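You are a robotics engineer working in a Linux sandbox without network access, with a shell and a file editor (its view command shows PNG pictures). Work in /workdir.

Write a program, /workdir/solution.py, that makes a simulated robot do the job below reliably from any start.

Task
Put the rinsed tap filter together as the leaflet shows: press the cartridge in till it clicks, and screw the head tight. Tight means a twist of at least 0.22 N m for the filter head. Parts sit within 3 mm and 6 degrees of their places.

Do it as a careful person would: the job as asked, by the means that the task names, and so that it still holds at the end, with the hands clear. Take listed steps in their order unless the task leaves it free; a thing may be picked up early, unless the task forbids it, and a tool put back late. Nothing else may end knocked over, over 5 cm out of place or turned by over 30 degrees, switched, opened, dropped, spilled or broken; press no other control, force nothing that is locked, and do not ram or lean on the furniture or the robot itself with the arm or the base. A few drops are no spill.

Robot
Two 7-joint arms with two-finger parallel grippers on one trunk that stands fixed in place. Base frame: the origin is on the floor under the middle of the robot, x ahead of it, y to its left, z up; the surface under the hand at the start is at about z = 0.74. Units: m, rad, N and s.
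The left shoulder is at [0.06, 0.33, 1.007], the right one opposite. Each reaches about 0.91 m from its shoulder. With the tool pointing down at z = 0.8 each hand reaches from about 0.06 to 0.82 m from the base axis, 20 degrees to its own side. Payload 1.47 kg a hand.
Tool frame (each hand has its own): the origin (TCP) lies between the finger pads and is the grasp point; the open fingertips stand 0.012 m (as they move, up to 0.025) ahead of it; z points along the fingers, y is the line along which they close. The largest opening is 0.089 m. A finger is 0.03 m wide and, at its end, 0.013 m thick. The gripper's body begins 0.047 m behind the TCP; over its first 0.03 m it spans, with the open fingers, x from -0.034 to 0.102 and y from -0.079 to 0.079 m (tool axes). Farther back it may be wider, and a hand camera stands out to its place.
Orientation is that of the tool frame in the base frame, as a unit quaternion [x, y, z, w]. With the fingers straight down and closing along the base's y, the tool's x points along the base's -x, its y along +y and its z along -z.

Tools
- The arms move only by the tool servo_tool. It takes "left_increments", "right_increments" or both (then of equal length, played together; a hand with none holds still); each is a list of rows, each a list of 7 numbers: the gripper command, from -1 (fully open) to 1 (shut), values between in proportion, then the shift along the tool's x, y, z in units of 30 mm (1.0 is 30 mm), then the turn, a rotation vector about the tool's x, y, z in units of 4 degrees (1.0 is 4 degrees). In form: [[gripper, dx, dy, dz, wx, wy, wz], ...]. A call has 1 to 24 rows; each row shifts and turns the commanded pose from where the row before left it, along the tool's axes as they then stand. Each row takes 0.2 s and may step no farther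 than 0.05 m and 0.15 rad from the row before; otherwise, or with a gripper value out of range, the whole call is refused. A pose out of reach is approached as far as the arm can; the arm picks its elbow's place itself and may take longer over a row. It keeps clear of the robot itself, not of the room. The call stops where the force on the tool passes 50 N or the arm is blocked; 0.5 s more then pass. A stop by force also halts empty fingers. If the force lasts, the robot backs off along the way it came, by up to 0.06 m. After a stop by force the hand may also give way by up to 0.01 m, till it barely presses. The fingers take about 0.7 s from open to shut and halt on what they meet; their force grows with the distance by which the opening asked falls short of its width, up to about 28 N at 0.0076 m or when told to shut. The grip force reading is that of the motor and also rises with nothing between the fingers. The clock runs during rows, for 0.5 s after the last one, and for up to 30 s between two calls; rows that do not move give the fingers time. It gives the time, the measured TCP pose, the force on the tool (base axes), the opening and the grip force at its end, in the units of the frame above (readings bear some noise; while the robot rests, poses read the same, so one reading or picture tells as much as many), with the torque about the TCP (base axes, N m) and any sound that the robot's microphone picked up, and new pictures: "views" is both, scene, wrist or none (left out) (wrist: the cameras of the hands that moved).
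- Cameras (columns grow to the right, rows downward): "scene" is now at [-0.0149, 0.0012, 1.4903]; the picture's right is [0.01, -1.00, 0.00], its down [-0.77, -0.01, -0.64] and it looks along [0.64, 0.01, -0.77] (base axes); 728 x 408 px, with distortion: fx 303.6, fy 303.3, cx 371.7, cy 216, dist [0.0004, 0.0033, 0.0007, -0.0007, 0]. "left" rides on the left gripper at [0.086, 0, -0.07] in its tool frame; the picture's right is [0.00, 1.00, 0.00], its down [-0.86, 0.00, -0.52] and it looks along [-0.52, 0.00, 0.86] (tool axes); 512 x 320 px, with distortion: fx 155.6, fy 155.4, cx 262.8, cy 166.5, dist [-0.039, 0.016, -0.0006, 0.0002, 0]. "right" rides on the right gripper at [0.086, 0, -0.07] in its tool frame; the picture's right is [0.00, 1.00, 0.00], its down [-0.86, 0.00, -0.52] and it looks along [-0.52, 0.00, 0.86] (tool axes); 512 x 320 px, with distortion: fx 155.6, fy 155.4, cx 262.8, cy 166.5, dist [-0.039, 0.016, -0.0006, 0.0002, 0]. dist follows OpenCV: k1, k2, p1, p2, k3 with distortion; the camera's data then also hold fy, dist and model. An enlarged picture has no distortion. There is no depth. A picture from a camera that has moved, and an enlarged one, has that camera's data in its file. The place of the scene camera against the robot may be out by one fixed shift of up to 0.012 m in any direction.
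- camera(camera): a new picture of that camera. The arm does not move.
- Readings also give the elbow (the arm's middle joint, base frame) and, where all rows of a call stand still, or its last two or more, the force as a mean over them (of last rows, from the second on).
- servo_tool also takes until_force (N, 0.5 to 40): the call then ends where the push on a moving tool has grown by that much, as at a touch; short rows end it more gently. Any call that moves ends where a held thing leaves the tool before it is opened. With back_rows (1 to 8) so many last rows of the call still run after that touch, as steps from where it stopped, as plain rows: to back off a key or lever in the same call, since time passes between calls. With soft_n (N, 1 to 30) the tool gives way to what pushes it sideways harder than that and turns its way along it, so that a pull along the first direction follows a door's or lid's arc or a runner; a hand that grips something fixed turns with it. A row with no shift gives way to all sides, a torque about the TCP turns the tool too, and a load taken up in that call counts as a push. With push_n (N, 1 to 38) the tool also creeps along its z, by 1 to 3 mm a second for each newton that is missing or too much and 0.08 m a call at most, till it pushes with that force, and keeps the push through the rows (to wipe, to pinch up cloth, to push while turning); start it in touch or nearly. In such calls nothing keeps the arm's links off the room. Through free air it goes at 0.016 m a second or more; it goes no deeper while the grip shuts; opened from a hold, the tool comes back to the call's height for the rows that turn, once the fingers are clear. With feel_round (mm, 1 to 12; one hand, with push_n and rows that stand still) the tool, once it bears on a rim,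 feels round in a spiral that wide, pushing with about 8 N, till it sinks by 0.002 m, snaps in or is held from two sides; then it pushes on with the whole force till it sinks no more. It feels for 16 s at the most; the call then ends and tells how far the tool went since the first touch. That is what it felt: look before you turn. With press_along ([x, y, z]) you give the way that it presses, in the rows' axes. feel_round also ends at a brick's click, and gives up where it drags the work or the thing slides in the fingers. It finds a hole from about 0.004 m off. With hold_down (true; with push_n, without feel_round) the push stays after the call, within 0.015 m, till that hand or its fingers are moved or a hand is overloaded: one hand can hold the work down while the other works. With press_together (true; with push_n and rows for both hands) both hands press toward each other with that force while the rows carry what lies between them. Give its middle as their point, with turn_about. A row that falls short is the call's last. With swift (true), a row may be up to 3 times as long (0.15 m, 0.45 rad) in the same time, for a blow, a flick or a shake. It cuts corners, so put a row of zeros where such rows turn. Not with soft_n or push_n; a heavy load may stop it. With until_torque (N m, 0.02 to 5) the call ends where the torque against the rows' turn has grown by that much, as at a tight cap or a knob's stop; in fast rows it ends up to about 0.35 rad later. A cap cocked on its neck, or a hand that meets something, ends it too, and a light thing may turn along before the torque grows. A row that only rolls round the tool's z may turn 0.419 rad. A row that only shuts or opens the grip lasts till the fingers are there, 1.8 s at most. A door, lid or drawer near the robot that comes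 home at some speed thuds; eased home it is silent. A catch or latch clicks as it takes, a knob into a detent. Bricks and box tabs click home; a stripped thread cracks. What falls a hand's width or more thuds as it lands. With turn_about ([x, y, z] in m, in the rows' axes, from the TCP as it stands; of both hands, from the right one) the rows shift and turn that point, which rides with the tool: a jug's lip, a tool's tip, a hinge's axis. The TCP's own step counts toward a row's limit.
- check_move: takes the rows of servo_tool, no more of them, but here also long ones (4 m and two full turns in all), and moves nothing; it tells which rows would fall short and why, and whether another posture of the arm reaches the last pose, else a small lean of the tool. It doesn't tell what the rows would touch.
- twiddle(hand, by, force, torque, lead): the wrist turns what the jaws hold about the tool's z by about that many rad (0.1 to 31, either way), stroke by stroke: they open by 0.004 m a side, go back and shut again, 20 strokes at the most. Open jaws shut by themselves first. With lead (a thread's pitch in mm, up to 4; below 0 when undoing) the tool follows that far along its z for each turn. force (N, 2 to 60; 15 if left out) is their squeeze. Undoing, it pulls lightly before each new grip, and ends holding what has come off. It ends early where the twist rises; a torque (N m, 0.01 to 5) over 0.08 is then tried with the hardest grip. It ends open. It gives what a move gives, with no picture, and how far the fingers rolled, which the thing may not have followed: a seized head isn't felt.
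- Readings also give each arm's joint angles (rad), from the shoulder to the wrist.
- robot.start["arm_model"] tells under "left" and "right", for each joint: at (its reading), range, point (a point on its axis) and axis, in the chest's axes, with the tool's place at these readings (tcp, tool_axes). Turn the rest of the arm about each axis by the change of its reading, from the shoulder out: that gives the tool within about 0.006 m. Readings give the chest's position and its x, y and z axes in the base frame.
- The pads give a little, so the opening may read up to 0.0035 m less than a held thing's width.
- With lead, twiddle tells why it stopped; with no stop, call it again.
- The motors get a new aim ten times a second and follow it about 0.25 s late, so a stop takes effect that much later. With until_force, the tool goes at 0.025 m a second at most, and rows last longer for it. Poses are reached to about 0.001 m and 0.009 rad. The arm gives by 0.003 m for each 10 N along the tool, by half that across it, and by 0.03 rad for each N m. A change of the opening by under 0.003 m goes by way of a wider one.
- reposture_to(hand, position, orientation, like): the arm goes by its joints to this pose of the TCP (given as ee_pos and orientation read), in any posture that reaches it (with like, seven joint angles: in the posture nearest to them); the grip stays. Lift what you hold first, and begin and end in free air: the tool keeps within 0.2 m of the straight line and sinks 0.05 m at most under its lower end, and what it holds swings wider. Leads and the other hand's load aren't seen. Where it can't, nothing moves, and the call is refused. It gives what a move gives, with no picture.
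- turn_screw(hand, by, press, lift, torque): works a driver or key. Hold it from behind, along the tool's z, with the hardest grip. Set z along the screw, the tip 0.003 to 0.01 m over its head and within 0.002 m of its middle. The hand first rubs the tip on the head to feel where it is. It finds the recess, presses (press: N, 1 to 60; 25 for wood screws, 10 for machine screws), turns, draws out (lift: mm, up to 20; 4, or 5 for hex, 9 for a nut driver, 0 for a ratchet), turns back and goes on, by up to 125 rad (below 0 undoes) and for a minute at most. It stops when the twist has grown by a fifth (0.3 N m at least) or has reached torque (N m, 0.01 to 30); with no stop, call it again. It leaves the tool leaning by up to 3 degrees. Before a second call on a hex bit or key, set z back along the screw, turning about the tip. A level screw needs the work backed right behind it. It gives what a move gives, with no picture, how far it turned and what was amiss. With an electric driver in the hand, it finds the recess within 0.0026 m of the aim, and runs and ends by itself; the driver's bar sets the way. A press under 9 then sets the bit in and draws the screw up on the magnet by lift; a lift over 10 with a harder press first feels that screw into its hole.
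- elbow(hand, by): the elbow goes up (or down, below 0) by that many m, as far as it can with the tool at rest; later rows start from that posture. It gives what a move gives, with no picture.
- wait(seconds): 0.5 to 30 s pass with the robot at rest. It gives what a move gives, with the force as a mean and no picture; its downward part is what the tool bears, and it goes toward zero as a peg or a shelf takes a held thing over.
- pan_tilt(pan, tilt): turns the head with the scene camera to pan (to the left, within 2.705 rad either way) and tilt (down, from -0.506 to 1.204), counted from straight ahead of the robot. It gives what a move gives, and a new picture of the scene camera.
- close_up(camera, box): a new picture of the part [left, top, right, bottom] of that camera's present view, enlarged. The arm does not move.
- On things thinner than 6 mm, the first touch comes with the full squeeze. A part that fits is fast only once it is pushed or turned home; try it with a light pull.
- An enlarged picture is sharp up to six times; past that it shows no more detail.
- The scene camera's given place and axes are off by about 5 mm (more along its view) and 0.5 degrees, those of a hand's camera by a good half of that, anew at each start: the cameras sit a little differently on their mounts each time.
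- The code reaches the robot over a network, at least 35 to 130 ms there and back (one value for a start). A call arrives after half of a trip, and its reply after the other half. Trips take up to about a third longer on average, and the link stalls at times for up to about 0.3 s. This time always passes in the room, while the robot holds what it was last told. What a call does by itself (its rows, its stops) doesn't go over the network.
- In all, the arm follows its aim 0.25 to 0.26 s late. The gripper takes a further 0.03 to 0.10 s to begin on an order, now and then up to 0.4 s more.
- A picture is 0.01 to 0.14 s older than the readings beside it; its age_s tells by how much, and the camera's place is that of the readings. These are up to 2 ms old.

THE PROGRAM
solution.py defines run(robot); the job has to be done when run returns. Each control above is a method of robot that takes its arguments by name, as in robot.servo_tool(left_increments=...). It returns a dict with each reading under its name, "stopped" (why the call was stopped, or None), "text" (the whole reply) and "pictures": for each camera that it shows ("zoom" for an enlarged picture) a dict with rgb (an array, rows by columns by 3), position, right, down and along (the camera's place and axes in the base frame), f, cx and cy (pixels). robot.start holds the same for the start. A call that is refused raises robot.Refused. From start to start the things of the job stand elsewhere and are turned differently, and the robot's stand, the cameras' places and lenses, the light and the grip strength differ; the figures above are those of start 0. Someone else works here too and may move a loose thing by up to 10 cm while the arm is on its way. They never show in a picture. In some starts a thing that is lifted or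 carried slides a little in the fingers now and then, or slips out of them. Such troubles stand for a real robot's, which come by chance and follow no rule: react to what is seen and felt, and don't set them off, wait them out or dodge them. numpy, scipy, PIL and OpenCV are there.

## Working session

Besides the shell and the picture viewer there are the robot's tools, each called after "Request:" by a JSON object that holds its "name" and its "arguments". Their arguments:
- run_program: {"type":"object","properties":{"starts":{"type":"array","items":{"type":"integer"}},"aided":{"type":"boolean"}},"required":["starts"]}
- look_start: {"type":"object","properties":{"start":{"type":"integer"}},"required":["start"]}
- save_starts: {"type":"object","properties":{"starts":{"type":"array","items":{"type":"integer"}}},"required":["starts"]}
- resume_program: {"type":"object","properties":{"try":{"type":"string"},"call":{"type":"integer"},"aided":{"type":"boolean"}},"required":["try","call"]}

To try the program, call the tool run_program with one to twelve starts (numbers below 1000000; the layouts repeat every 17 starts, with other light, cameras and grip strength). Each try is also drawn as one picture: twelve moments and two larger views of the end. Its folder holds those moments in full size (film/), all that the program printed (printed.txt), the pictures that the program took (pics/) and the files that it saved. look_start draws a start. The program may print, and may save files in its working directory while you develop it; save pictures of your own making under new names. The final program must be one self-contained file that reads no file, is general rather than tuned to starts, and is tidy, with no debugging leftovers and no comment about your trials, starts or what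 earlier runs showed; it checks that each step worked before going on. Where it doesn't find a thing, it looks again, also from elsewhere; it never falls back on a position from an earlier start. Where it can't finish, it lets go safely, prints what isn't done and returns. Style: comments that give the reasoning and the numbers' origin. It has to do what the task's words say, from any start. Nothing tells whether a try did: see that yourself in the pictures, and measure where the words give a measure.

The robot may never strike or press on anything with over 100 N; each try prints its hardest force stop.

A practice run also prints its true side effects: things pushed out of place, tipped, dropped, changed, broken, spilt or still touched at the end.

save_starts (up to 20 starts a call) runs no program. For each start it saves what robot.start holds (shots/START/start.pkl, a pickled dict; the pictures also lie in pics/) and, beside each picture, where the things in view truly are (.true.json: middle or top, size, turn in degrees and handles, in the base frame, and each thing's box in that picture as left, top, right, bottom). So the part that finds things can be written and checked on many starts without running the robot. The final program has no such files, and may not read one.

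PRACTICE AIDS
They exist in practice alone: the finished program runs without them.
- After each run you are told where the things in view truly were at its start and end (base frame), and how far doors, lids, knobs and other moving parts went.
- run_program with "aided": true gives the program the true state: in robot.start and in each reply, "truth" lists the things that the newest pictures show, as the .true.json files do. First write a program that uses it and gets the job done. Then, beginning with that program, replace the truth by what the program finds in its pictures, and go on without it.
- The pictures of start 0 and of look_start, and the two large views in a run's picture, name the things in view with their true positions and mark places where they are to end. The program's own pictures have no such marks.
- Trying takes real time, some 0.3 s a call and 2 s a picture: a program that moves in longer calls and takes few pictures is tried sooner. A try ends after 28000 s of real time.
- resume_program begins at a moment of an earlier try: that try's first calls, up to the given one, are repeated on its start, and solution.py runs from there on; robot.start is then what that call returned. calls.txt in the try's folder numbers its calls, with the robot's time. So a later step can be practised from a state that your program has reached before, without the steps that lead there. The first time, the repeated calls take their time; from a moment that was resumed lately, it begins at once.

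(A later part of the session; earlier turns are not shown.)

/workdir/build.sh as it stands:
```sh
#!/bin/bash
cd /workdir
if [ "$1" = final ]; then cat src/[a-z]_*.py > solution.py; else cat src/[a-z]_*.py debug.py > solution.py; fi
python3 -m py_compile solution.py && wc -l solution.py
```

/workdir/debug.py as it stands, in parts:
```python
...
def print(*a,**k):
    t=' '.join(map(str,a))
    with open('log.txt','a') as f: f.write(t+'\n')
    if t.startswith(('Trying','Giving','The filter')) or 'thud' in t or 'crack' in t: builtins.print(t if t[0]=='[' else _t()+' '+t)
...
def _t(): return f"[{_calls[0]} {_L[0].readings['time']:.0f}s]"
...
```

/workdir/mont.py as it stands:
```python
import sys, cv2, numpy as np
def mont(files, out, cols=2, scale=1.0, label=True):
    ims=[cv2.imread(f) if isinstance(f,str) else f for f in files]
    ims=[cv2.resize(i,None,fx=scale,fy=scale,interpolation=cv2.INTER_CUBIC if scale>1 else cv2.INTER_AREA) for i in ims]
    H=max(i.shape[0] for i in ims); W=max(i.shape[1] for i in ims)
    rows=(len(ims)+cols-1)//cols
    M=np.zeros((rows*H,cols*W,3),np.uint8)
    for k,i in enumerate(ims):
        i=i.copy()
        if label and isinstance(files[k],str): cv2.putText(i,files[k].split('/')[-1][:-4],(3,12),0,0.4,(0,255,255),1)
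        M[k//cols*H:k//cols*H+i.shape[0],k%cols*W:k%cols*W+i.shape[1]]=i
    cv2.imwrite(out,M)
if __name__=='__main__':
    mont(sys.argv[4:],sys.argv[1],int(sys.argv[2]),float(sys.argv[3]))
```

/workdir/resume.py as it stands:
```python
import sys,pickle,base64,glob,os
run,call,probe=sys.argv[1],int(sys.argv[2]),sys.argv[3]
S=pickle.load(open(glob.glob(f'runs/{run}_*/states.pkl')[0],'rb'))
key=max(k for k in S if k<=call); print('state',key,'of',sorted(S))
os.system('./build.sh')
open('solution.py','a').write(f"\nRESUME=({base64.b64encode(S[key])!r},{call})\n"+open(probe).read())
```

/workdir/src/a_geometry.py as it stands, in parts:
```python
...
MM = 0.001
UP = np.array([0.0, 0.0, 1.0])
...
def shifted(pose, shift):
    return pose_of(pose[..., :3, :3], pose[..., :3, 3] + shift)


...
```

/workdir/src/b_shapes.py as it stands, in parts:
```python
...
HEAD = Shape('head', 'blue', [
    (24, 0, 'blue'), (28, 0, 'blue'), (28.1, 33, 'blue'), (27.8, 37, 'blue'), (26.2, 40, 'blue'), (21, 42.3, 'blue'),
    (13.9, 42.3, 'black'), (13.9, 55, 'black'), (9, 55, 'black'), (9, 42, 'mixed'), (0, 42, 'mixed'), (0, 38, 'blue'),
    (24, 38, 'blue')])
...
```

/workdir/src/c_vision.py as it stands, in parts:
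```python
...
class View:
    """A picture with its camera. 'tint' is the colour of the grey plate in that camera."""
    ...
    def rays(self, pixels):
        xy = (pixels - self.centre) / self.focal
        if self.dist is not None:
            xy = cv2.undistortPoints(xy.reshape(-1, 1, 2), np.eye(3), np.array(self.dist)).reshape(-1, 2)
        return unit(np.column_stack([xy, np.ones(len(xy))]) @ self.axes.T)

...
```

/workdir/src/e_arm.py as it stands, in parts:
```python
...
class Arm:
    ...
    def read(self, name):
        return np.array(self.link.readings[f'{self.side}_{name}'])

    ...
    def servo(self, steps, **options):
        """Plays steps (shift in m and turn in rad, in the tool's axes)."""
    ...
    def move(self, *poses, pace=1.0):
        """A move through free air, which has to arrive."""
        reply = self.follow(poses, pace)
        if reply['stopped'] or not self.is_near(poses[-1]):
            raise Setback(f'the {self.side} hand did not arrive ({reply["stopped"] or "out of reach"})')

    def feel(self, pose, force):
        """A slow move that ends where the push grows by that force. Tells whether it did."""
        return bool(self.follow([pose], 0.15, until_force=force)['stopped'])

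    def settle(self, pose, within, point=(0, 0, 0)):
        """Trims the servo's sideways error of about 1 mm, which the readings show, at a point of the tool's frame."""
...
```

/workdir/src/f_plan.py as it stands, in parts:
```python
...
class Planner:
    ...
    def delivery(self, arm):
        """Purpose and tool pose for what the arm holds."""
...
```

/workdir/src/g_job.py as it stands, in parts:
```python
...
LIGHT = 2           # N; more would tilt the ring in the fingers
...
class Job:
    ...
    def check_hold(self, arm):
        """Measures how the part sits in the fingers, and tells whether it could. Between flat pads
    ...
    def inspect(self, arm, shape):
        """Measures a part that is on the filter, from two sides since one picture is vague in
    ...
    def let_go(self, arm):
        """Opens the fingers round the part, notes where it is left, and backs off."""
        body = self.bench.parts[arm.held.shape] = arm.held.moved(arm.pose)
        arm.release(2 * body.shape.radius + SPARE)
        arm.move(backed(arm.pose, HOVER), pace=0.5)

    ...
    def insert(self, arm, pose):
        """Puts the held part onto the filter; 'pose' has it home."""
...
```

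```bash
cd /workdir && grep -v settle runs/033_start112/log.txt | cut -c1-170 | tail -32; echo; grep -v -e settle -e " spot " runs/033_start113/log.txt | cut -c1-150 | sed -n '/calib/p;/INSPECT.*ring/,$p' | grep -v -e DELIVER -e "feel False" | head -60
```

```text
[48 101s]   feel False z827.7 miss[ 1.3 -1.3 -0.6] rot[ 0.2 -0.5 -0.1] F[-0.5  1.1  0.2]
[50 103s]   feel False z826.7 miss[ 0.4 -0.5  1.4] rot[ 0.1  0.1 -0.2] F[ 0.2 -0.1  0.6]
[51 104s] took cartridge 30.099999999999998 27.4
[52 106s] DELIVER fit right [554.5  89.3 843.2] lean 0 q[0.7 0.7 0.  1.3 0.  1.1 0. ]
[55 111s] hold [0.87] foot [ 0.2 -0.  86.8] axis [0.1 0.1] moved [ 0.3  0.4 -0.9] 0.2  ERR[-0.4 -0.5 -0.1] truetilt 0 open 0.03 27.7
[61 118s]   feel False z862.2 miss[ 0.5 -0.4  1.9] rot[-0.2  0.1 -0.2] F[-0.3  0.2  0.5]
[67 124s]   feel True z847.9 miss[-0.4 -0.2  7.6] rot[-0.1 -0.  -0.2] F[-0.1 -0.9 -0.7]
[68 126s]    !! servo_tool heard: snap
[69 128s]   press 15 snap  z842.6 [1.9 1.5 2.2]
[77 138s] INSPECT right [0.87, 0.87, 0.84, 0.83] rise -0.4 square True cartridge mid[553.6  89.6 796.6] tilt0.2  ERR[-0.4 -0.4 -1.4] truetilt 0 top off [-0.7 -0.1]
[80 146s] spot sleeve True [0.81] sleeve mid[718.1 -44.8 758.7] tilt90.1  ERR[ 1.1 -0.8 -0.3] truetilt 90
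[80 146s] spot ring True [0.7] ring mid[508.6 -30.5 761.9] tilt6.1  ERR[-1.4 -0.5  1.9] truetilt 0
[80 146s] spot head True [0.86] head mid[447.9 194.8 777.1] tilt0.3  ERR[-2.1 -0.2 -0.9] truetilt 0
[80 146s] GRASP sleeve left [697.2 -45.3 768.9] lean 45 q[ 0.6  0.9  0.   1.4 -1.3  0.4  1.8]
[85 158s] examine left [0.91] sleeve mid[717.5 -43.2 758.7] tilt90.0  ERR[ 0.5  0.8 -0.3] truetilt 90 | from bowl [ 125.8 -134.8    3.4]
[87 162s]   feel False z771.2 miss[-0.2  0.6  0.3] rot[-0.1  0.3  0.3] F[-0.4 -0.4 -0.2]
[88 163s]   feel False z768.2 miss[-0.  -0.6 -0.6] rot[-0.1 -0.1 -0.2] F[-0.7 -0.9 -0.3]
[89 164s] took sleeve 38.4 28.2
[90 165s] DELIVER stand left [546.5 226.6 806.5] lean 45 q[-0.   0.7  0.   1.5  0.5  1.5  0.5]
[91 171s]    !! servo_tool stopped in row 22 (left hand): the held thing left the tool; the commanded pose is now the measured one
Trying again: the sleeve slipped out of the fingers.
[95 177s] spot sleeve False [0.0] sleeve mid[717.5 -43.2 758.7] tilt90.0  ERR[ 350.5 -711.2   -0.3] truetilt 90
[95 177s] spot ring True [0.68] ring mid[509.9 -30.7 761. ] tilt3.7  ERR[-0.1 -0.7  1. ] truetilt 0
[95 177s] spot head True [0.85] head mid[447.8 194.8 777.1] tilt0.3  ERR[-2.2 -0.2 -0.9] truetilt 0
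[96 177s] spot sleeve False [0.0] sleeve mid[717.5 -43.2 758.7] tilt90.0  ERR[ 350.5 -711.2   -0.3] truetilt 90
[99 183s] spot sleeve False [0.0] sleeve mid[717.5 -43.2 758.7] tilt90.0  ERR[ 350.5 -711.2   -0.3] truetilt 90
[103 194s] spot sleeve False [0.0] sleeve mid[717.5 -43.2 758.7] tilt90.0  ERR[ 350.5 -711.2   -0.3] truetilt 90
[106 200s] spot sleeve False [0.0] sleeve mid[717.5 -43.2 758.7] tilt90.0  ERR[ 350.5 -711.2   -0.3] truetilt 90
[111 212s] spot sleeve False [0.0] sleeve mid[717.5 -43.2 758.7] tilt90.0  ERR[ 350.5 -711.2   -0.3] truetilt 90
[115 220s] spot sleeve False [0.0] sleeve mid[717.5 -43.2 758.7] tilt90.0  ERR[ 350.5 -711.2   -0.3] truetilt 90
Giving up: the sleeve is nowhere to be seen. Not fitted: sleeve, ring, head.
[116 222s] END

[20 44s] calib right bowl mid[604.1 -60.3 782. ] tilt0.0  ERR[-0.9 -0.3 -0. ] truetilt 0 [ 3.8 -0.1  5.8  3.2  3.6 -1.8] [100.  100.  105.5]
[39 84s] calib left bowl mid[605.4 -59.7 782.2] tilt0.0  ERR[0.4 0.3 0.2] truetilt 0 [-0.1  3.4  0.1 -0.4 -4.8 -1.2] [103.5 100.  103.8]
[175 282s] INSPECT right [0.9, 0.91, 0.9, 0.9] rise -0.0 square True ring mid[604.2 -60.4 802. ] tilt0.9  ERR[-0.8 -0.4 -0. ] truetilt 0 top off [ 0.1
[178 288s] GRASP head left [629.2  41.  787.3] lean 1 q[ 0.5  0.8  0.   1.4  0.   0.9 -0.5]
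[182 295s] examine left [0.88] head mid[631.6  39.9 777.9] tilt0.1  ERR[ 0.6 -0.1 -0.1] truetilt 0 | from bowl [ 26.1  99.6 -53.8]
[188 303s] took head 57.1 27.9
[192 308s] hold [0.77] foot [ 0.9  0.8 37.3] axis [-0.4 -0.2] moved [0.2 0.9 0.2] 0.1  ERR[-0.5 -0.9  0.2] truetilt 0 open 0.057 27.4
[201 317s]   feel True z851.7 miss[-0.2 -0.1 12.1] rot[0.  0.2 0.2] F[-0.1 -0.2 -0.2]
[208 323s]   feel True z851.8 miss[ 0.9 -0.9 12.2] rot[ 0.1 -0.3 -0.3] F[-0.7  0.3  0. ]
[210 325s]   feel True z851.9 miss[-0.2 -0.8 12.3] rot[ 0.1 -0.3 -0.3] F[-0.1  0.6  0.3]
[214 329s]   feel True z851.9 miss[-0.3 -0.1 12.3] rot[-0.2  0.2  0.2] F[-0.7 -0.2  0.4]
Trying again: the head caught on its way in.
[219 333s] hold [0.79] foot [ 1.5 -0.2 37. ] axis [-0.1 -0.2] moved [ 0.7 -1.1 -0.4] 0.3  ERR[ 1.2  0.1 -0.1] truetilt 0 open 0.057 27.6
[231 344s]   feel True z850.7 miss[-0.5 -0.3 11.5] rot[0. 0. 0.] F[ 0.6  1.4 -1.3]
[237 349s]   feel True z854.9 miss[ 0.5 -0.4 15.7] rot[ 0.1 -0.   0. ] F[-1.6  0.1 -0.6]
[244 355s]   feel True z854.7 miss[ 0.   0.1 15.5] rot[-0.1  0.  -0.1] F[ 1.3 -1.7 -2.1]
[250 360s]   feel True z857.4 miss[-1.3  0.3 18.2] rot[ 0.2 -0.3 -0.1] F[ 0.9  1.1 -1.4]
Trying again: the head caught on its way in.
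[255 364s] hold [0.76] foot [ 1.9 -0.1 37. ] axis [-1.1 -0.2] moved [-0.   0.2  0. ] 1.0  ERR[ 0.5 -0.6 -0. ] truetilt 1 open 0.057 27.6
[260 370s]   feel True z859.8 miss[-0.1 -0.4  4.5] rot[-0.1 -0.1 -0.1] F[-0.6  0.2 -2.1]
[264 373s]   feel True z859.6 miss[1.2 1.  4.3] rot[ 0.1 -0.1  0.1] F[0.  0.5 0. ]
[269 378s]   feel True z859.8 miss[-0.5  0.5  4.5] rot[0.2 0.  0.1] F[-0.9  0.  -1.7]
[276 384s]   feel True z859.6 miss[-0.5  0.5  4.3] rot[ 0. -0.  0.] F[-0.7  0.3 -0.1]
Trying again: the head caught on its way in.
[281 388s] hold [0.79] foot [ 1.6 -0.6 37.1] axis [-0.7 -0.2] moved [-0.1 -0.5  0.1] 0.3  ERR[ 0.6 -0.4 -0.3] truetilt 0 open 0.057 27.7
[287 394s]   feel True z859.8 miss[-0.1 -0.7  4.5] rot[-0.2  0.1 -0. ] F[ 0.2  0.4 -0.2]
[294 400s]   feel True z860.1 miss[-0.2 -1.2  4.8] rot[ 0.3 -0.3 -0. ] F[0.6 0.5 0.4]
[301 406s]   feel True z859.7 miss[-0.2 -0.   4.4] rot[-0.2  0.1  0.1] F[-0.9  0.2  0.2]
[305 410s]   feel True z859.8 miss[-1.1  0.1  4.5] rot[-0.2 -0.  -0.1] F[-0.3 -0.4 -1. ]
Trying again: the head caught on its way in.
[310 414s] hold [0.77] foot [ 1.2 -0.2 37.1] axis [-0.5 -0.2] moved [-0.3  0.4  0. ] 0.2  ERR[ 0.4 -0.8 -0.6] truetilt 0 open 0.057 27.5
[314 419s]   feel True z859.7 miss[ 0.4 -0.5  4.3] rot[-0.2 -0.3 -0.2] F[ 0.8  0.1 -0.8]
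[318 422s]   feel True z860.0 miss[-0.4 -0.1  4.6] rot[ 0.1  0.3 -0.3] F[-0.3 -0.4 -1.7]
[325 428s]   feel True z859.5 miss[0.9 0.4 4.1] rot[-0.2  0.   0.1] F[ 0.6 -0.3 -0.3]
[331 434s]   feel True z859.7 miss[-0.1  0.1  4.3] rot[-0.2  0.  -0. ] F[-1.1 -0.6 -0.3]
Trying again: the head caught on its way in.
[336 438s] hold [0.76] foot [ 1.6 -0.3 38. ] axis [-0.5 -0.1] moved [ 0.5 -0.   0.8] 0.1  ERR[ 1.2 -0.4 -0.2] truetilt 0 open 0.057 27.8
[339 442s]   feel True z859.4 miss[ 0.6 -0.2  3.2] rot[-0.3 -0.1 -0.3] F[-0.1 -0.6  0.8]
[343 446s]   feel True z859.5 miss[-0.7 -0.5  3.3] rot[-0.1  0.1  0.3] F[ 0.1  0.6 -0.5]
[350 452s]   feel True z859.5 miss[-0.  -0.4  3.3] rot[-0.2  0.1  0.4] F[ 0.4  0.4 -0.9]
[357 458s]   feel True z859.8 miss[ 0.5 -0.8  3.6] rot[-0.1 -0.3  0. ] F[-0.2  0.6 -0.5]
Trying again: the head caught on its way in.
[362 462s] hold [0.8] foot [ 0.9 -0.4 37.7] axis [ 0.4 -0.1] moved [-0.3 -0.2 -0.3] 0.9  ERR[ 0.8  0.3 -0.9] truetilt 0 open 0.057 26.9
[365 466s]   feel True z859.1 miss[-0.  -0.2  3.2] rot[-0.2  0.   0.1] F[-0.8  0.3 -1. ]
[372 472s]   feel True z859.5 miss[0.2 0.7 3.6] rot[-0.1 -0.  -0.2] F[ 0.6 -0.4 -1.7]
[379 478s]   feel True z859.4 miss[ 0.  -0.4  3.5] rot[-0.1 -0.3 -0.2] F[-1.1  1.2  0.9]
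[385 483s]   feel True z859.6 miss[0.  0.2 3.7] rot[ 0.  -0.1 -0.2] F[-0.3 -0.2 -0.2]
Trying again: the head caught on its way in.
[390 488s] hold [0.76] foot [ 1.2  0.6 37.4] axis [ 0.3 -0.1] moved [ 0.2  1.  -0.4] 0.1  ERR[ 0.2 -0.4 -0.2] truetilt 0 open 0.057 27.3
[393 492s]   feel True z859.5 miss[ 0.6 -0.1  3.9] rot[-0.  -0.   0.2] F[-0.8  0.4 -0.4]
[400 498s]   feel True z859.7 miss[0.6 0.8 4.1] rot[0.  0.1 0.1] F[ 0.6  0.4 -2.5]
[404 501s]   feel True z859.8 miss[0.4 0.1 4.2] rot[-0.  -0.  -0.4] F[ 1.2  0.  -0.8]
[408 505s]   feel True z859.6 miss[ 0.1 -0.5  4. ] rot[-0.  -0.   0.1] F[-0.4  0.4  0. ]
Trying again: the head caught on its way in.
[413 509s] hold [0.79] foot [ 1.2 -0.5 36.8] axis [ 0.3 -0.1] moved [ 0.1 -1.1 -0.6] 0.1  ERR[ 1.  -0.7  0.5] truetilt 0 open 0.057 27.6
[419 516s]   feel True z859.5 miss[-0.3  0.5  4.5] rot[ 0.2  0.2 -0.4] F[-0.3  0.  -1.9]
[423 519s]   feel True z859.4 miss[-0.2  0.1  4.4] rot[-0.2  0.1 -0.1] F[-1.1  0.6  0.4]
[430 525s]   feel True z859.6 miss[-0.2  0.4  4.6] rot[ 0.1 -0.1  0. ] F[ 0.9  0.1 -1.7]
[434 529s]   feel True z859.4 miss[ 0.1 -0.4  4.4] rot[-0.  -0.1  0. ] F[-0.9  0.6 -0.2]
Trying again: the head caught on its way in.
```

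View /workdir/runs/033_start112/film.png

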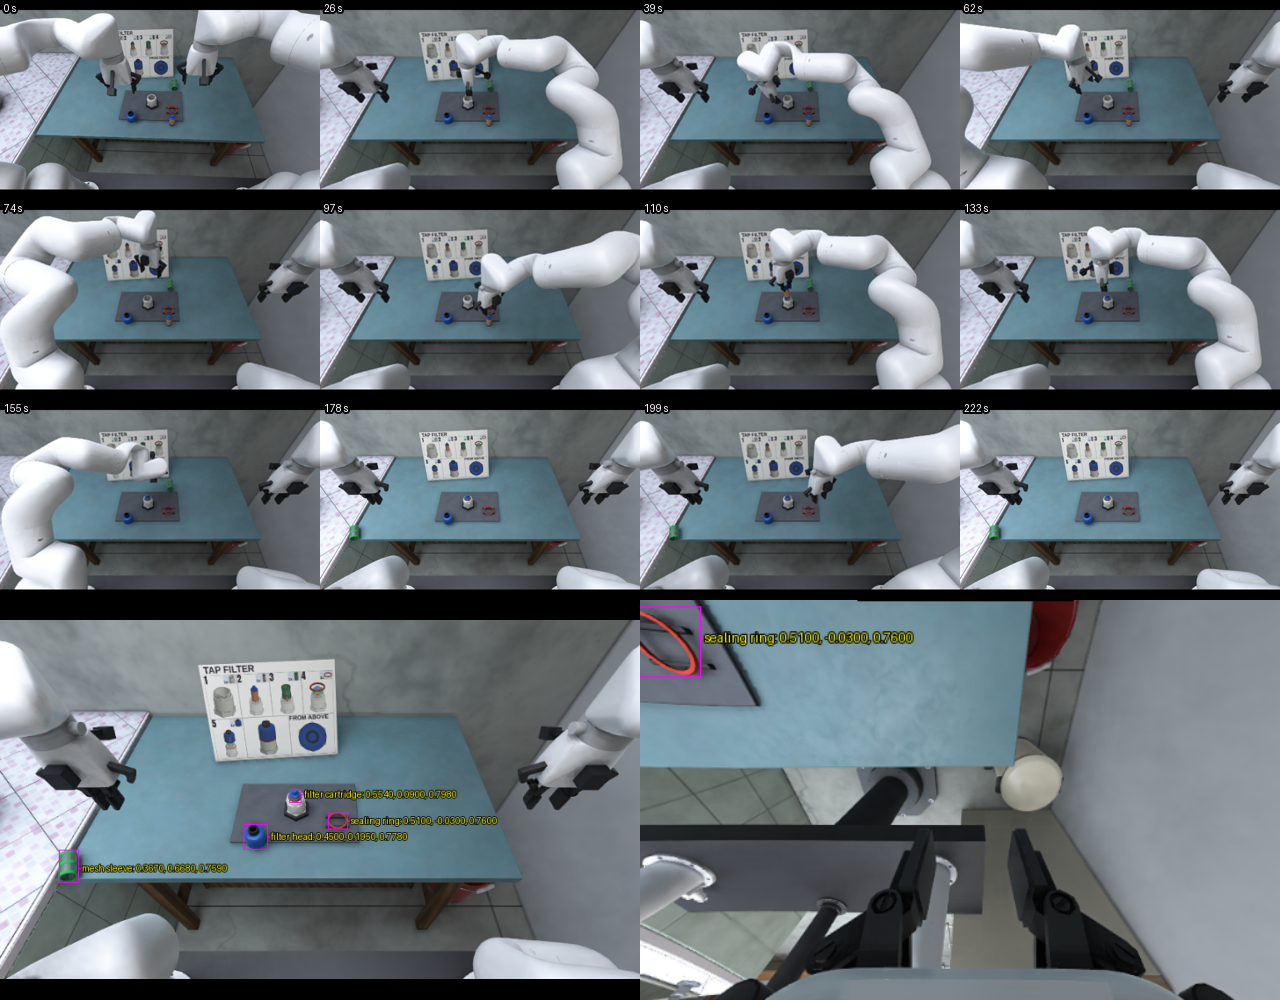

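```bash
cd /workdir && grep -v -e " spot " runs/033_start113/log.txt | cut -c1-150 | sed -n '/^\[219 /,/^\[255 /p'; echo ...;  grep -v -e settle -e " spot " runs/033_start113/log.txt | cut -c1-150 | sed -n '/^\[439 /,$p' | grep -v DELIVER; ls runs/033_start113/pics | tail -40 | tr '\n' ' '
```

```text
[219 333s] hold [0.79] foot [ 1.5 -0.2 37. ] axis [-0.1 -0.2] moved [ 0.7 -1.1 -0.4] 0.3  ERR[ 1.2  0.1 -0.1] truetilt 0 open 0.057 27.6
[224 337s]   settle miss[-0.4  0.1 -0.3] rot[-0.  -0.1  0. ] F[ 0.3 -0.3 -0.6]
[225 339s]   feel False z856.0 miss[ 0.7 -0.3  0.8] rot[-0.  -0.1  0. ] F[ 0.8 -0.3 -0.6]
[230 343s]   settle miss[-0.6 -0.3 -0.7] rot[0. 0. 0.] F[-0.1  0.1 -0.3]
[231 344s]   feel True z850.7 miss[-0.5 -0.3 11.5] rot[0. 0. 0.] F[ 0.6  1.4 -1.3]
[236 348s]   settle miss[ 0.   0.  -0.1] rot[ 0.1  0.2 -0.1] F[-2.8  0.1 -0.6]
[237 349s]   feel True z854.9 miss[ 0.5 -0.4 15.7] rot[ 0.1 -0.   0. ] F[-1.6  0.1 -0.6]
[243 354s]   settle miss[ 0.4 -0.3  0.4] rot[-0.2 -0.   0. ] F[ 0.2 -2.4 -2. ]
[244 355s]   feel True z854.7 miss[ 0.   0.1 15.5] rot[-0.1  0.  -0.1] F[ 1.3 -1.7 -2.1]
[249 359s]   settle miss[-0.5 -0.2  0.8] rot[ 0.1 -0.4 -0.1] F[-0.1 -0.1 -1. ]
[250 360s]   feel True z857.4 miss[-1.3  0.3 18.2] rot[ 0.2 -0.3 -0.1] F[ 0.9  1.1 -1.4]
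Trying again: the head caught on its way in.
[252 362s] DELIVER fit left [604.2 -59.  841.2] lean 0 q[ 0.6  0.8  0.   1.2 -0.   1.1 -0.2]
[255 364s] hold [0.76] foot [ 1.9 -0.1 37. ] axis [-1.1 -0.2] moved [-0.   0.2  0. ] 1.0  ERR[ 0.5 -0.6 -0. ] truetilt 1 open 0.057 27.6
...
[439 533s] hold [0.75, 0.75, 0.75, 0.74] foot [ 1.1 -0.4 37.2] axis [ 0.6 -0.1] moved [0.  0.  0.4] 0.4  ERR[0.5 0.2 0.3] truetilt 0 open 0.057 27.9
[445 540s]   feel True z859.6 miss[-0.5 -0.5  4.3] rot[-0.5  0.  -0.5] F[ 1.1 -0.7  0.5]
[452 546s]   feel True z859.4 miss[-0.2  0.1  4.1] rot[ 0.2 -0.  -0.1] F[ 0.  -0.3 -1.1]
[459 552s]   feel True z859.8 miss[ 0.6 -0.6  4.5] rot[ 0.2 -0.  -0.1] F[ 0.9 -0.4 -2.5]
[463 556s]   feel True z859.8 miss[-0.2  0.4  4.5] rot[ 0.1  0.  -0.1] F[0.9 0.5 0.1]
Trying again: the head caught on its way in.
[468 560s] hold [0.75] foot [ 1.   0.  37.3] axis [ 1.2 -0.2] moved [0.2 0.4 0.1] 0.6  ERR[ 0.7 -0.6 -0.3] truetilt 0 open 0.057 27.2
[474 566s]   feel True z859.4 miss[-0.4 -0.3  4. ] rot[-0.1  0.1  0. ] F[-0.5  0.   0.6]
[481 572s]   feel True z859.3 miss[-0.3  0.3  3.9] rot[-0.  -0.1  0. ] F[ 0.5 -0.8 -0.4]
[486 577s]   feel True z859.6 miss[-1.4 -0.1  4.2] rot[-0.5  0.3  0. ] F[-0.7  0.6  0.3]
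[493 583s]   feel True z859.4 miss[ 0.5 -0.   4. ] rot[-0.  -0.1  0. ] F[ 0.4  1.  -0.5]
Trying again: the head caught on its way in.
[498 587s] hold [0.74, 0.76, 0.75, 0.75] foot [ 0.8 -1.  37.5] axis [ 1.6 -0.1] moved [-0.  -1.   0.3] 0.4  ERR[ 1.3  0.2 -0.9] truetilt 1 open 0.057 
[504 594s]   feel True z859.3 miss[-0.1 -0.8  3.6] rot[-0.3 -0.   0.1] F[ 0.  -0.8 -0.4]
[511 600s]   feel True z859.6 miss[1.4 0.7 3.9] rot[-0.3 -0.1 -0.3] F[-0.3 -0.4  0.2]
[515 604s]   feel True z859.5 miss[-0.2 -0.6  3.8] rot[0.4 0.1 0.3] F[ 0.1  0.1 -0.8]
[519 607s]   feel False z854.8 miss[-0.7  0.3 -0.9] rot[ 0.  -0.2  0.1] F[ 0.   0.8 -1.7]
[522 610s]   feel True z847.7 miss[0.3 0.1 8. ] rot[-0.1 -0.2  0.2] F[-0.2 -0.9 -0.1]
[530 621s] INSPECT left [0.9, 0.9, 0.87, 0.88] rise 5.5 square True head mid[606.  -59.9 837.2] tilt0.3  ERR[-0.   0.1 -0.8] truetilt 0 top off [ 0.5 
[534 629s]   feel False z848.8 miss[ 0.5  0.5 -0.6] rot[-0.2  0.1 -0.3] F[0.2 1.3 0.9]
[537 632s]   feel False z846.4 miss[-0.3 -0.8  0. ] rot[-0.2  0.4 -0.3] F[-0.9 -0.3 -0.3]
[538 693s]    !! twiddle fingers rolled: 18.85
[539 713s]    !! twiddle fingers rolled: 0.035
[539 713s]    !! twiddle stopped: the twist at the wrist rose to the torque asked for
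[543 718s]    !! servo_tool stopped in row 6 (left hand): the torque grew by the amount asked; the commanded pose is now the measured one
[551 729s] INSPECT left [0.86, 0.86, 0.87, 0.88] rise -0.3 square True head mid[605.3 -59.8 831.4] tilt0.3  ERR[ 0.3  0.2 -0.6] truetilt 0 top off [-0
The filter is together, with the cartridge pressed home and the head tight.
[552 736s] END
200_zoom.json 200_zoom.png 204_zoom.json 204_zoom.png 207_zoom.json 207_zoom.png 211_zoom.json 211_zoom.png 222_zoom.json 222_zoom.png 251_zoom.json 251_zoom.png 288_zoom.json 288_zoom.png 315_zoom.json 315_zoom.png 346_zoom.json 346_zoom.png 373_zoom.json 373_zoom.png 400_zoom.json 400_zoom.png 429_zoom.json 429_zoom.png 453_zoom.json 453_zoom.png 479_zoom.json 479_zoom.png 509_zoom.json 509_zoom.png 540_zoom.json 540_zoom.png 570_zoom.json 570_zoom.png 573_zoom.json 573_zoom.png 593_zoom.json 593_zoom.png 596_zoom.json 596_zoom.png 
```

```bash
cd /workdir && P=runs/033_start113/pics; python3 mont.py /tmp/m.png 3 0.8 $P/222_zoom.png $P/251_zoom.png $P/288_zoom.png $P/315_zoom.png $P/540_zoom.png $P/570_zoom.png; ls runs/033_start113/film; sed -n '231,251p' runs/033_start113/calls.txt | cut -c1-160
```

```text
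00_0s.png
01_30s.png
02_74s.png
03_106s.png
04_137s.png
05_172s.png
06_240s.png
07_299s.png
08_370s.png
09_458s.png
10_626s.png
11_736s.png
231 344.2 s servo_tool
232 345.0 s servo_tool
233 345.8 s servo_tool
234 346.6 s servo_tool
235 347.4 s servo_tool
236 348.2 s servo_tool
237 349.2 s servo_tool
238 350.0 s servo_tool
239 350.8 s servo_tool
240 351.6 s servo_tool
241 352.4 s servo_tool
242 353.2 s servo_tool
243 354.0 s servo_tool
244 355.1 s servo_tool
245 355.9 s servo_tool
246 356.7 s servo_tool
247 357.5 s servo_tool
248 358.3 s servo_tool
249 359.1 s servo_tool
250 360.1 s servo_tool
251 360.9 s servo_tool
```

View /tmp/m.png

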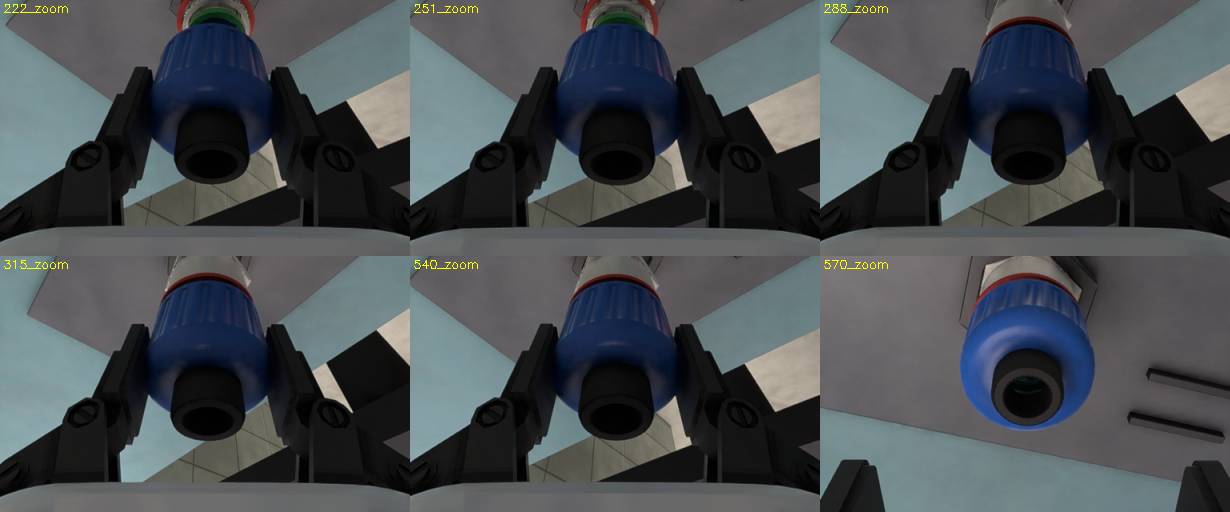

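```bash
cd /workdir && cat > pfr.py <<'E'
def probe(job):
    arm=next(a for a in job.arms if a.held)
    purpose,pose=job.planner.delivery(arm)
    OFF=np.array(OFFSET)*MM
    arm.move(shifted(pose,OFF+14*MM*UP),pace=0.3)
    arm.settle(shifted(pose,OFF+14*MM*UP),0.35*MM,arm.held.foot)
    arm.feel(shifted(pose,OFF-2*MM*UP),LIGHT)
    builtins.print('touch',(arm.pose[:3,3]-pose[:3,3])*1000)
    r=arm.servo(np.zeros((3,6)),push_n=8,feel_round=3,press_along=(-UP@arm.pose[:3,:3]).tolist())
    builtins.print([l for l in r['text'].split('\n') if not l.startswith(('right','left_j','left_el','chest','head pan','truth','left_o'))])
    builtins.print('after',(arm.pose[:3,3]-pose[:3,3])*1000,arm.read('force'))
    arm.servo(np.zeros((6,6)),push_n=1)
    builtins.print('eased',(arm.pose[:3,3]-pose[:3,3])*1000,arm.read('force'))
    job.let_go(arm)
    builtins.print(job.inspect(arm,HEAD))
E
echo 'OFFSET=(1.5,1,0)' > /tmp/o.py; cat /tmp/o.py pfr.py > /tmp/p.py; python3 resume.py 033_start113 192 /tmp/p.py 2>&1 | tail -3; sed -i "s#runs/{run}_\*/states.pkl#runs/{run}*/states.pkl#" resume.py;  python3 resume.py 033_start113 192 /tmp/p.py; ls runs/033_start112/pics | tr '\n' ' '
```

```text
    S=pickle.load(open(glob.glob(f'runs/{run}_*/states.pkl')[0],'rb'))
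                       ~~~~~~~~~~~~~~~~~~~~~~~~~~~~~~~~~~~~~^^^
IndexError: list index out of range
1586 solution.py
state 192 of [39, 46, 54, 55, 58, 74, 80, 82, 95, 96, 99, 130, 136, 138, 152, 153, 156, 169, 175, 178, 188, 189, 192, 216, 219, 252, 255, 278, 281, 307, 310, 333, 336, 359, 362, 387, 390, 410, 413, 436, 439, 465, 468, 495, 498, 524, 530, 545]
000_left.json 000_left.png 000_right.json 000_right.png 000_scene.json 000_scene.png 004_scene.json 004_scene.png 005_zoom.json 005_zoom.png 006_zoom.json 006_zoom.png 010_zoom.json 010_zoom.png 014_zoom.json 014_zoom.png 017_zoom.json 017_zoom.png 021_zoom.json 021_zoom.png 025_zoom.json 025_zoom.png 034_zoom.json 034_zoom.png 038_zoom.json 038_zoom.png 042_zoom.json 042_zoom.png 045_zoom.json 045_zoom.png 049_zoom.json 049_zoom.png 053_zoom.json 053_zoom.png 058_zoom.json 058_zoom.png 069_zoom.json 069_zoom.png 091_zoom.json 091_zoom.png 094_zoom.json 094_zoom.png 098_zoom.json 098_zoom.png 104_zoom.json 104_zoom.png 116_zoom.json 116_zoom.png 117_scene.json 117_scene.png 120_left.json 120_left.png 125_right.json 125_right.png 129_right.json 129_right.png 135_left.json 135_left.png 139_left.json 139_left.png 
```

Request:
{"name": "resume_program", "arguments": {"try": "033_start113", "call": 192, "aided": true}}

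```text
start 113: the program ran to its end; ended at 339 s after 15 calls; force stops 0; side effects: none; picture: runs/034_start113/film.png
truly, at the start (base frame, m): mesh sleeve middle [0.699, -0.095, 0.786], turned -136.0 degrees; sealing ring middle [0.56, -0.18, 0.76], turned -90.0 degrees; filter cartridge middle [0.516, -0.009, 0.791], turned -127.0 degrees; filter head middle [0.631, 0.04, 0.778], turned 125.0 degrees; filter bowl middle [0.605, -0.06, 0.782], turned -90.0 degrees; steel plate middle [0.605, -0.06, 0.751], turned -90.0 degrees
truly, at the end (base frame, m): mesh sleeve middle [0.605, -0.059, 0.792], turned -132.0 degrees; sealing ring middle [0.604, -0.059, 0.802], turned -171.0 degrees; filter cartridge middle [0.605, -0.06, 0.798], turned -136.0 degrees; filter head middle [0.605, -0.06, 0.838], turned 144.0 degrees; filter bowl middle [0.605, -0.06, 0.782], turned -90.0 degrees; steel plate middle [0.605, -0.06, 0.751], turned -90.0 degrees; tap filter leaflet middle [0.958, -0.102, 0.873], turned -85.0 degrees
touch [1.6 0.7 7.9]
['time: 326.4', 'left_ee_pos: [0.6038, -0.0581, 0.8455]', 'left_force: [-1.0, -2.2, 7.9]', 'left_mean force: [-0.24, -0.78, 7.51]', 'left_moment: [0.21, -0.07, -0.02]', 'left_grip_force: 28.2', "left joints allow a turn about the tool's z of: [3.316, -3.316]", 'the left tool went since the first touch: [-0.0036, -0.0001, -0.0042]']
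after [-1.6  0.7  3.9] [-1.  -2.2  7.9]
eased [-2.2  1.6  3.8] [ 2.  -2.3  1.6]
(np.float64(0.005547268351262402), True)
```

```bash
cd /workdir && cat > pfr.py <<'E'
def probe(job):
    arm=next(a for a in job.arms if a.held)
    job.check_hold(arm)
    purpose,pose=job.planner.delivery(arm)
    OFF=np.array(OFFSET)*MM
    arm.move(shifted(pose,OFF+14*MM*UP),pace=0.3)
    arm.settle(shifted(pose,OFF+14*MM*UP),0.35*MM,arm.held.foot)
    arm.feel(shifted(pose,OFF-2*MM*UP),LIGHT)
    builtins.print('touch',(arm.pose[:3,3]-pose[:3,3])*1000,_t())
    for i in range(2):
        r=arm.servo(np.zeros((3,6)),push_n=8,feel_round=3,press_along=(-UP@arm.pose[:3,:3]).tolist())
        builtins.print(r['stopped'],[l for l in r['text'].split('\n') if not l.startswith(('right','left','chest','head pan','truth'))])
        builtins.print('after',(arm.pose[:3,3]-pose[:3,3])*1000,arm.read('force'))
        arm.servo(np.zeros((6,6)),push_n=1)
        builtins.print('eased',(arm.pose[:3,3]-pose[:3,3])*1000,arm.read('force'))
    job.let_go(arm)
    builtins.print(job.inspect(arm,HEAD))
E
echo 'OFFSET=(-1.5,-2,0)' > /tmp/o.py; cat /tmp/o.py pfr.py > /tmp/p.py; python3 resume.py 033_start113 192 /tmp/p.py | tail -c 100; cp runs/033_start112/pics/117_scene.png /tmp/s.png; python3 -c "
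from PIL import Image
i=Image.open('/tmp/s.png'); i.resize((i.width*2,i.height*2)).save('/tmp/s.png')"
```

```text
281, 307, 310, 333, 336, 359, 362, 387, 390, 410, 413, 436, 439, 465, 468, 495, 498, 524, 530, 545]
```

Request:
{"name": "resume_program", "arguments": {"try": "033_start113", "call": 192, "aided": true}}

```text
start 113: the program ran to its end; ended at 358 s after 17 calls; force stops 0; side effects: none; picture: runs/035_start113/film.png
truly, at the start (base frame, m): mesh sleeve middle [0.699, -0.095, 0.786], turned -136.0 degrees; sealing ring middle [0.56, -0.18, 0.76], turned -90.0 degrees; filter cartridge middle [0.516, -0.009, 0.791], turned -127.0 degrees; filter head middle [0.631, 0.04, 0.778], turned 125.0 degrees; filter bowl middle [0.605, -0.06, 0.782], turned -90.0 degrees; steel plate middle [0.605, -0.06, 0.751], turned -90.0 degrees
truly, at the end (base frame, m): mesh sleeve middle [0.605, -0.06, 0.792], turned -137.0 degrees; sealing ring middle [0.605, -0.059, 0.802], turned -170.0 degrees; filter cartridge middle [0.605, -0.06, 0.798], turned -137.0 degrees; filter head middle [0.605, -0.06, 0.838], turned 139.0 degrees; filter bowl middle [0.605, -0.06, 0.782], turned -90.0 degrees; steel plate middle [0.605, -0.06, 0.751], turned -90.0 degrees; tap filter leaflet middle [0.958, -0.102, 0.873], turned -85.0 degrees
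touch [-1.6 -2.2 10. ] [197 309s]
None ['time: 325.9', 'the left tool went since the first touch: [0.0011, 0.0021, -0.0044]']
after [-0.5 -0.   5.5] [ 3.6 -2.9  8.6]
eased [-2.2  1.2  6.6] [ 2.3 -3.4  0.7]
None ['time: 344.9', 'the left tool went since the first touch: [0.0008, -0.0007, -0.001]']
after [-1.3  0.5  5.1] [ 1.3 -2.1  8.7]
eased [-1.4  0.7  5.3] [ 1.2 -3.   0.5]
(np.float64(0.005827573773627526), True)
```

View /tmp/s.png

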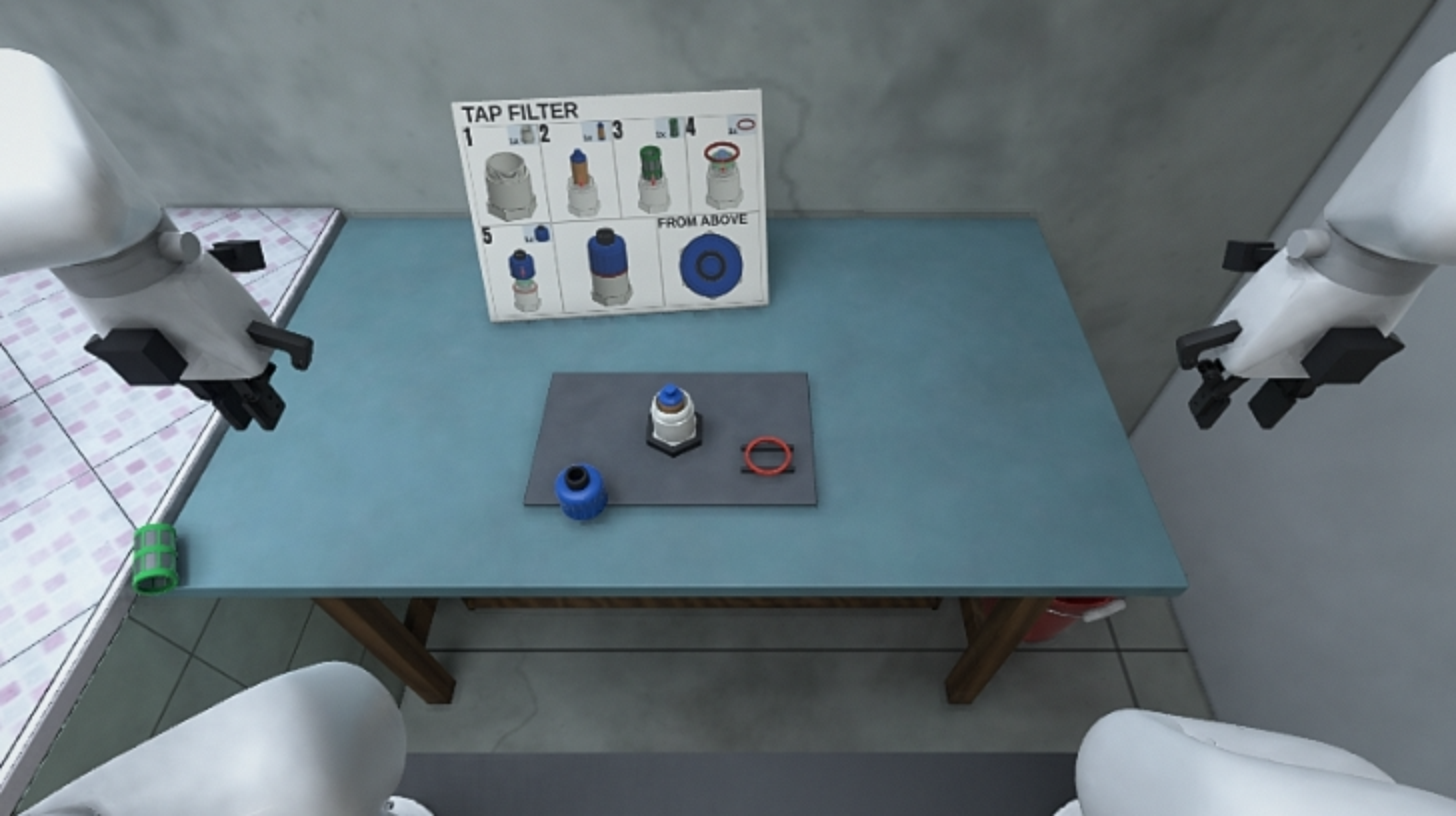

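```bash
cd /workdir && cat dev.py | head -40; cat > /tmp/t.py <<'E'
import sys; sys.path.insert(0,'/workdir')
exec(open('/workdir/src/a_geometry.py').read()); exec(open('/workdir/src/b_shapes.py').read()); exec(open('/workdir/src/c_vision.py').read())
import json
from PIL import Image
def load(p):
    j=json.load(open(p+'.json')); j['rgb']=np.array(Image.open(p+'.png').convert('RGB')); return j
j=load('/workdir/runs/033_start112/pics/117_scene'); print({k:v for k,v in j.items() if k!='rgb'})
v=View(j)
for n,p,z in (('fr',(1185,588),.74),('br',(1035,218),.74),('bl',(345,220),.74),('fl',(145,590),.74),('cnt',(338,208),.76),('cnt',(338,208),.77),('wall',(1187,650),0),('wall',(1130,440),0)):
    r=v.rays(np.array([p])/2.)[0]; print(n,(v.eye+r*(z-v.eye[2])/r[2]).round(3))
E
python3 /tmp/t.py; python3 mont.py /tmp/m.png 3 0.6 $(for s in 102 103 104 106 107 108 110 111 113; do echo runs/033_start$s/pics/004_scene.png; done)
```

```text
import pickle, glob, time
exec(''.join(open(f).read() for f in sorted(glob.glob('/workdir/src/[a-z]_*.py'))))
np.set_printoptions(precision=2,suppress=True,linewidth=160)
NAMES={'filter cartridge':'CARTRIDGE','mesh sleeve':'SLEEVE','filter head':'HEAD','sealing ring':'RING','filter bowl':'BOWL'}
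def true_body(t):
    sh=globals()[NAMES[t['name']]]
    ax=UP
    if t['tilt']>60:
        y=np.radians(t['yaw']+90); ax=np.array([np.cos(y),np.sin(y),0])
    return Body(sh,np.array(t['centre'])-ax*sh.length/2,ax)
def draw(view,body,search=1.5,zoom=2,im=None):
    e=Edges(view,body,search*MM)
    if im is None: im=cv2.resize(np.clip(view.rgb,0,255).astype(np.uint8)[:,:,::-1],None,fx=zoom,fy=zoom,interpolation=cv2.INTER_CUBIC).copy()
    P=view.pixel(e.points); m=e.misses()
    for p,s,f,mm in zip(P,e.spots,e.found,m):
        c=(0,0,255) if not f else ((0,255,0) if abs(mm)<max(1,0.5*MM/e.scale) else (0,255,255))
        cv2.circle(im,tuple(np.round((p+.5)*zoom-.5).astype(int)),1,c,-1)
    return im
def tint_of(pic,bowl):
    v=View(pic); g=np.mgrid[-0.1:0.1:0.01,-0.17:0.17:0.01].reshape(2,-1).T
    px=v.pixel(np.c_[g+bowl[:2],np.full(len(g),0.75)]); px=px[v.inside(px)]
    c=sample(v.rgb,px); c=np.median(c/c[:,1:2],axis=0); return c
def load_run(s,run='012'):
    D=pickle.load(open(f'/workdir/runs/{run}_start{s}/data.pkl','rb'))
    b=np.array(D['T']['filter bowl']['centre'])
    D['tint']={d['cam']:tint_of(d['pic'],b) for d in D['data'] if d['what']=='all'}
    return D
{'position': [-0.0169, -0.0, 1.4878], 'right': [-0.0002, -1.0, 0.0], 'down': [-0.7844, 0.0002, -0.6202], 'along': [0.6202, -0.0002, -0.7844], 'f': 356.2, 'cx': 371.7, 'cy': 216.0, 'fy': 355.8, 'dist': [0.0004, 0.0033, 0.0007, -0.0007, 0], 'model': 'radial', 'age_s': 0.037}
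fr [ 0.347 -0.504  0.74 ]
br [ 1.055 -0.513  0.74 ]
bl [1.048 0.696 0.74 ]
fl [0.346 0.679 0.74 ]
cnt [1.054 0.701 0.76 ]
cnt [1.04  0.692 0.77 ]
wall [ 0.564 -0.951  0.   ]
wall [ 1.133 -1.021  0.   ]
```

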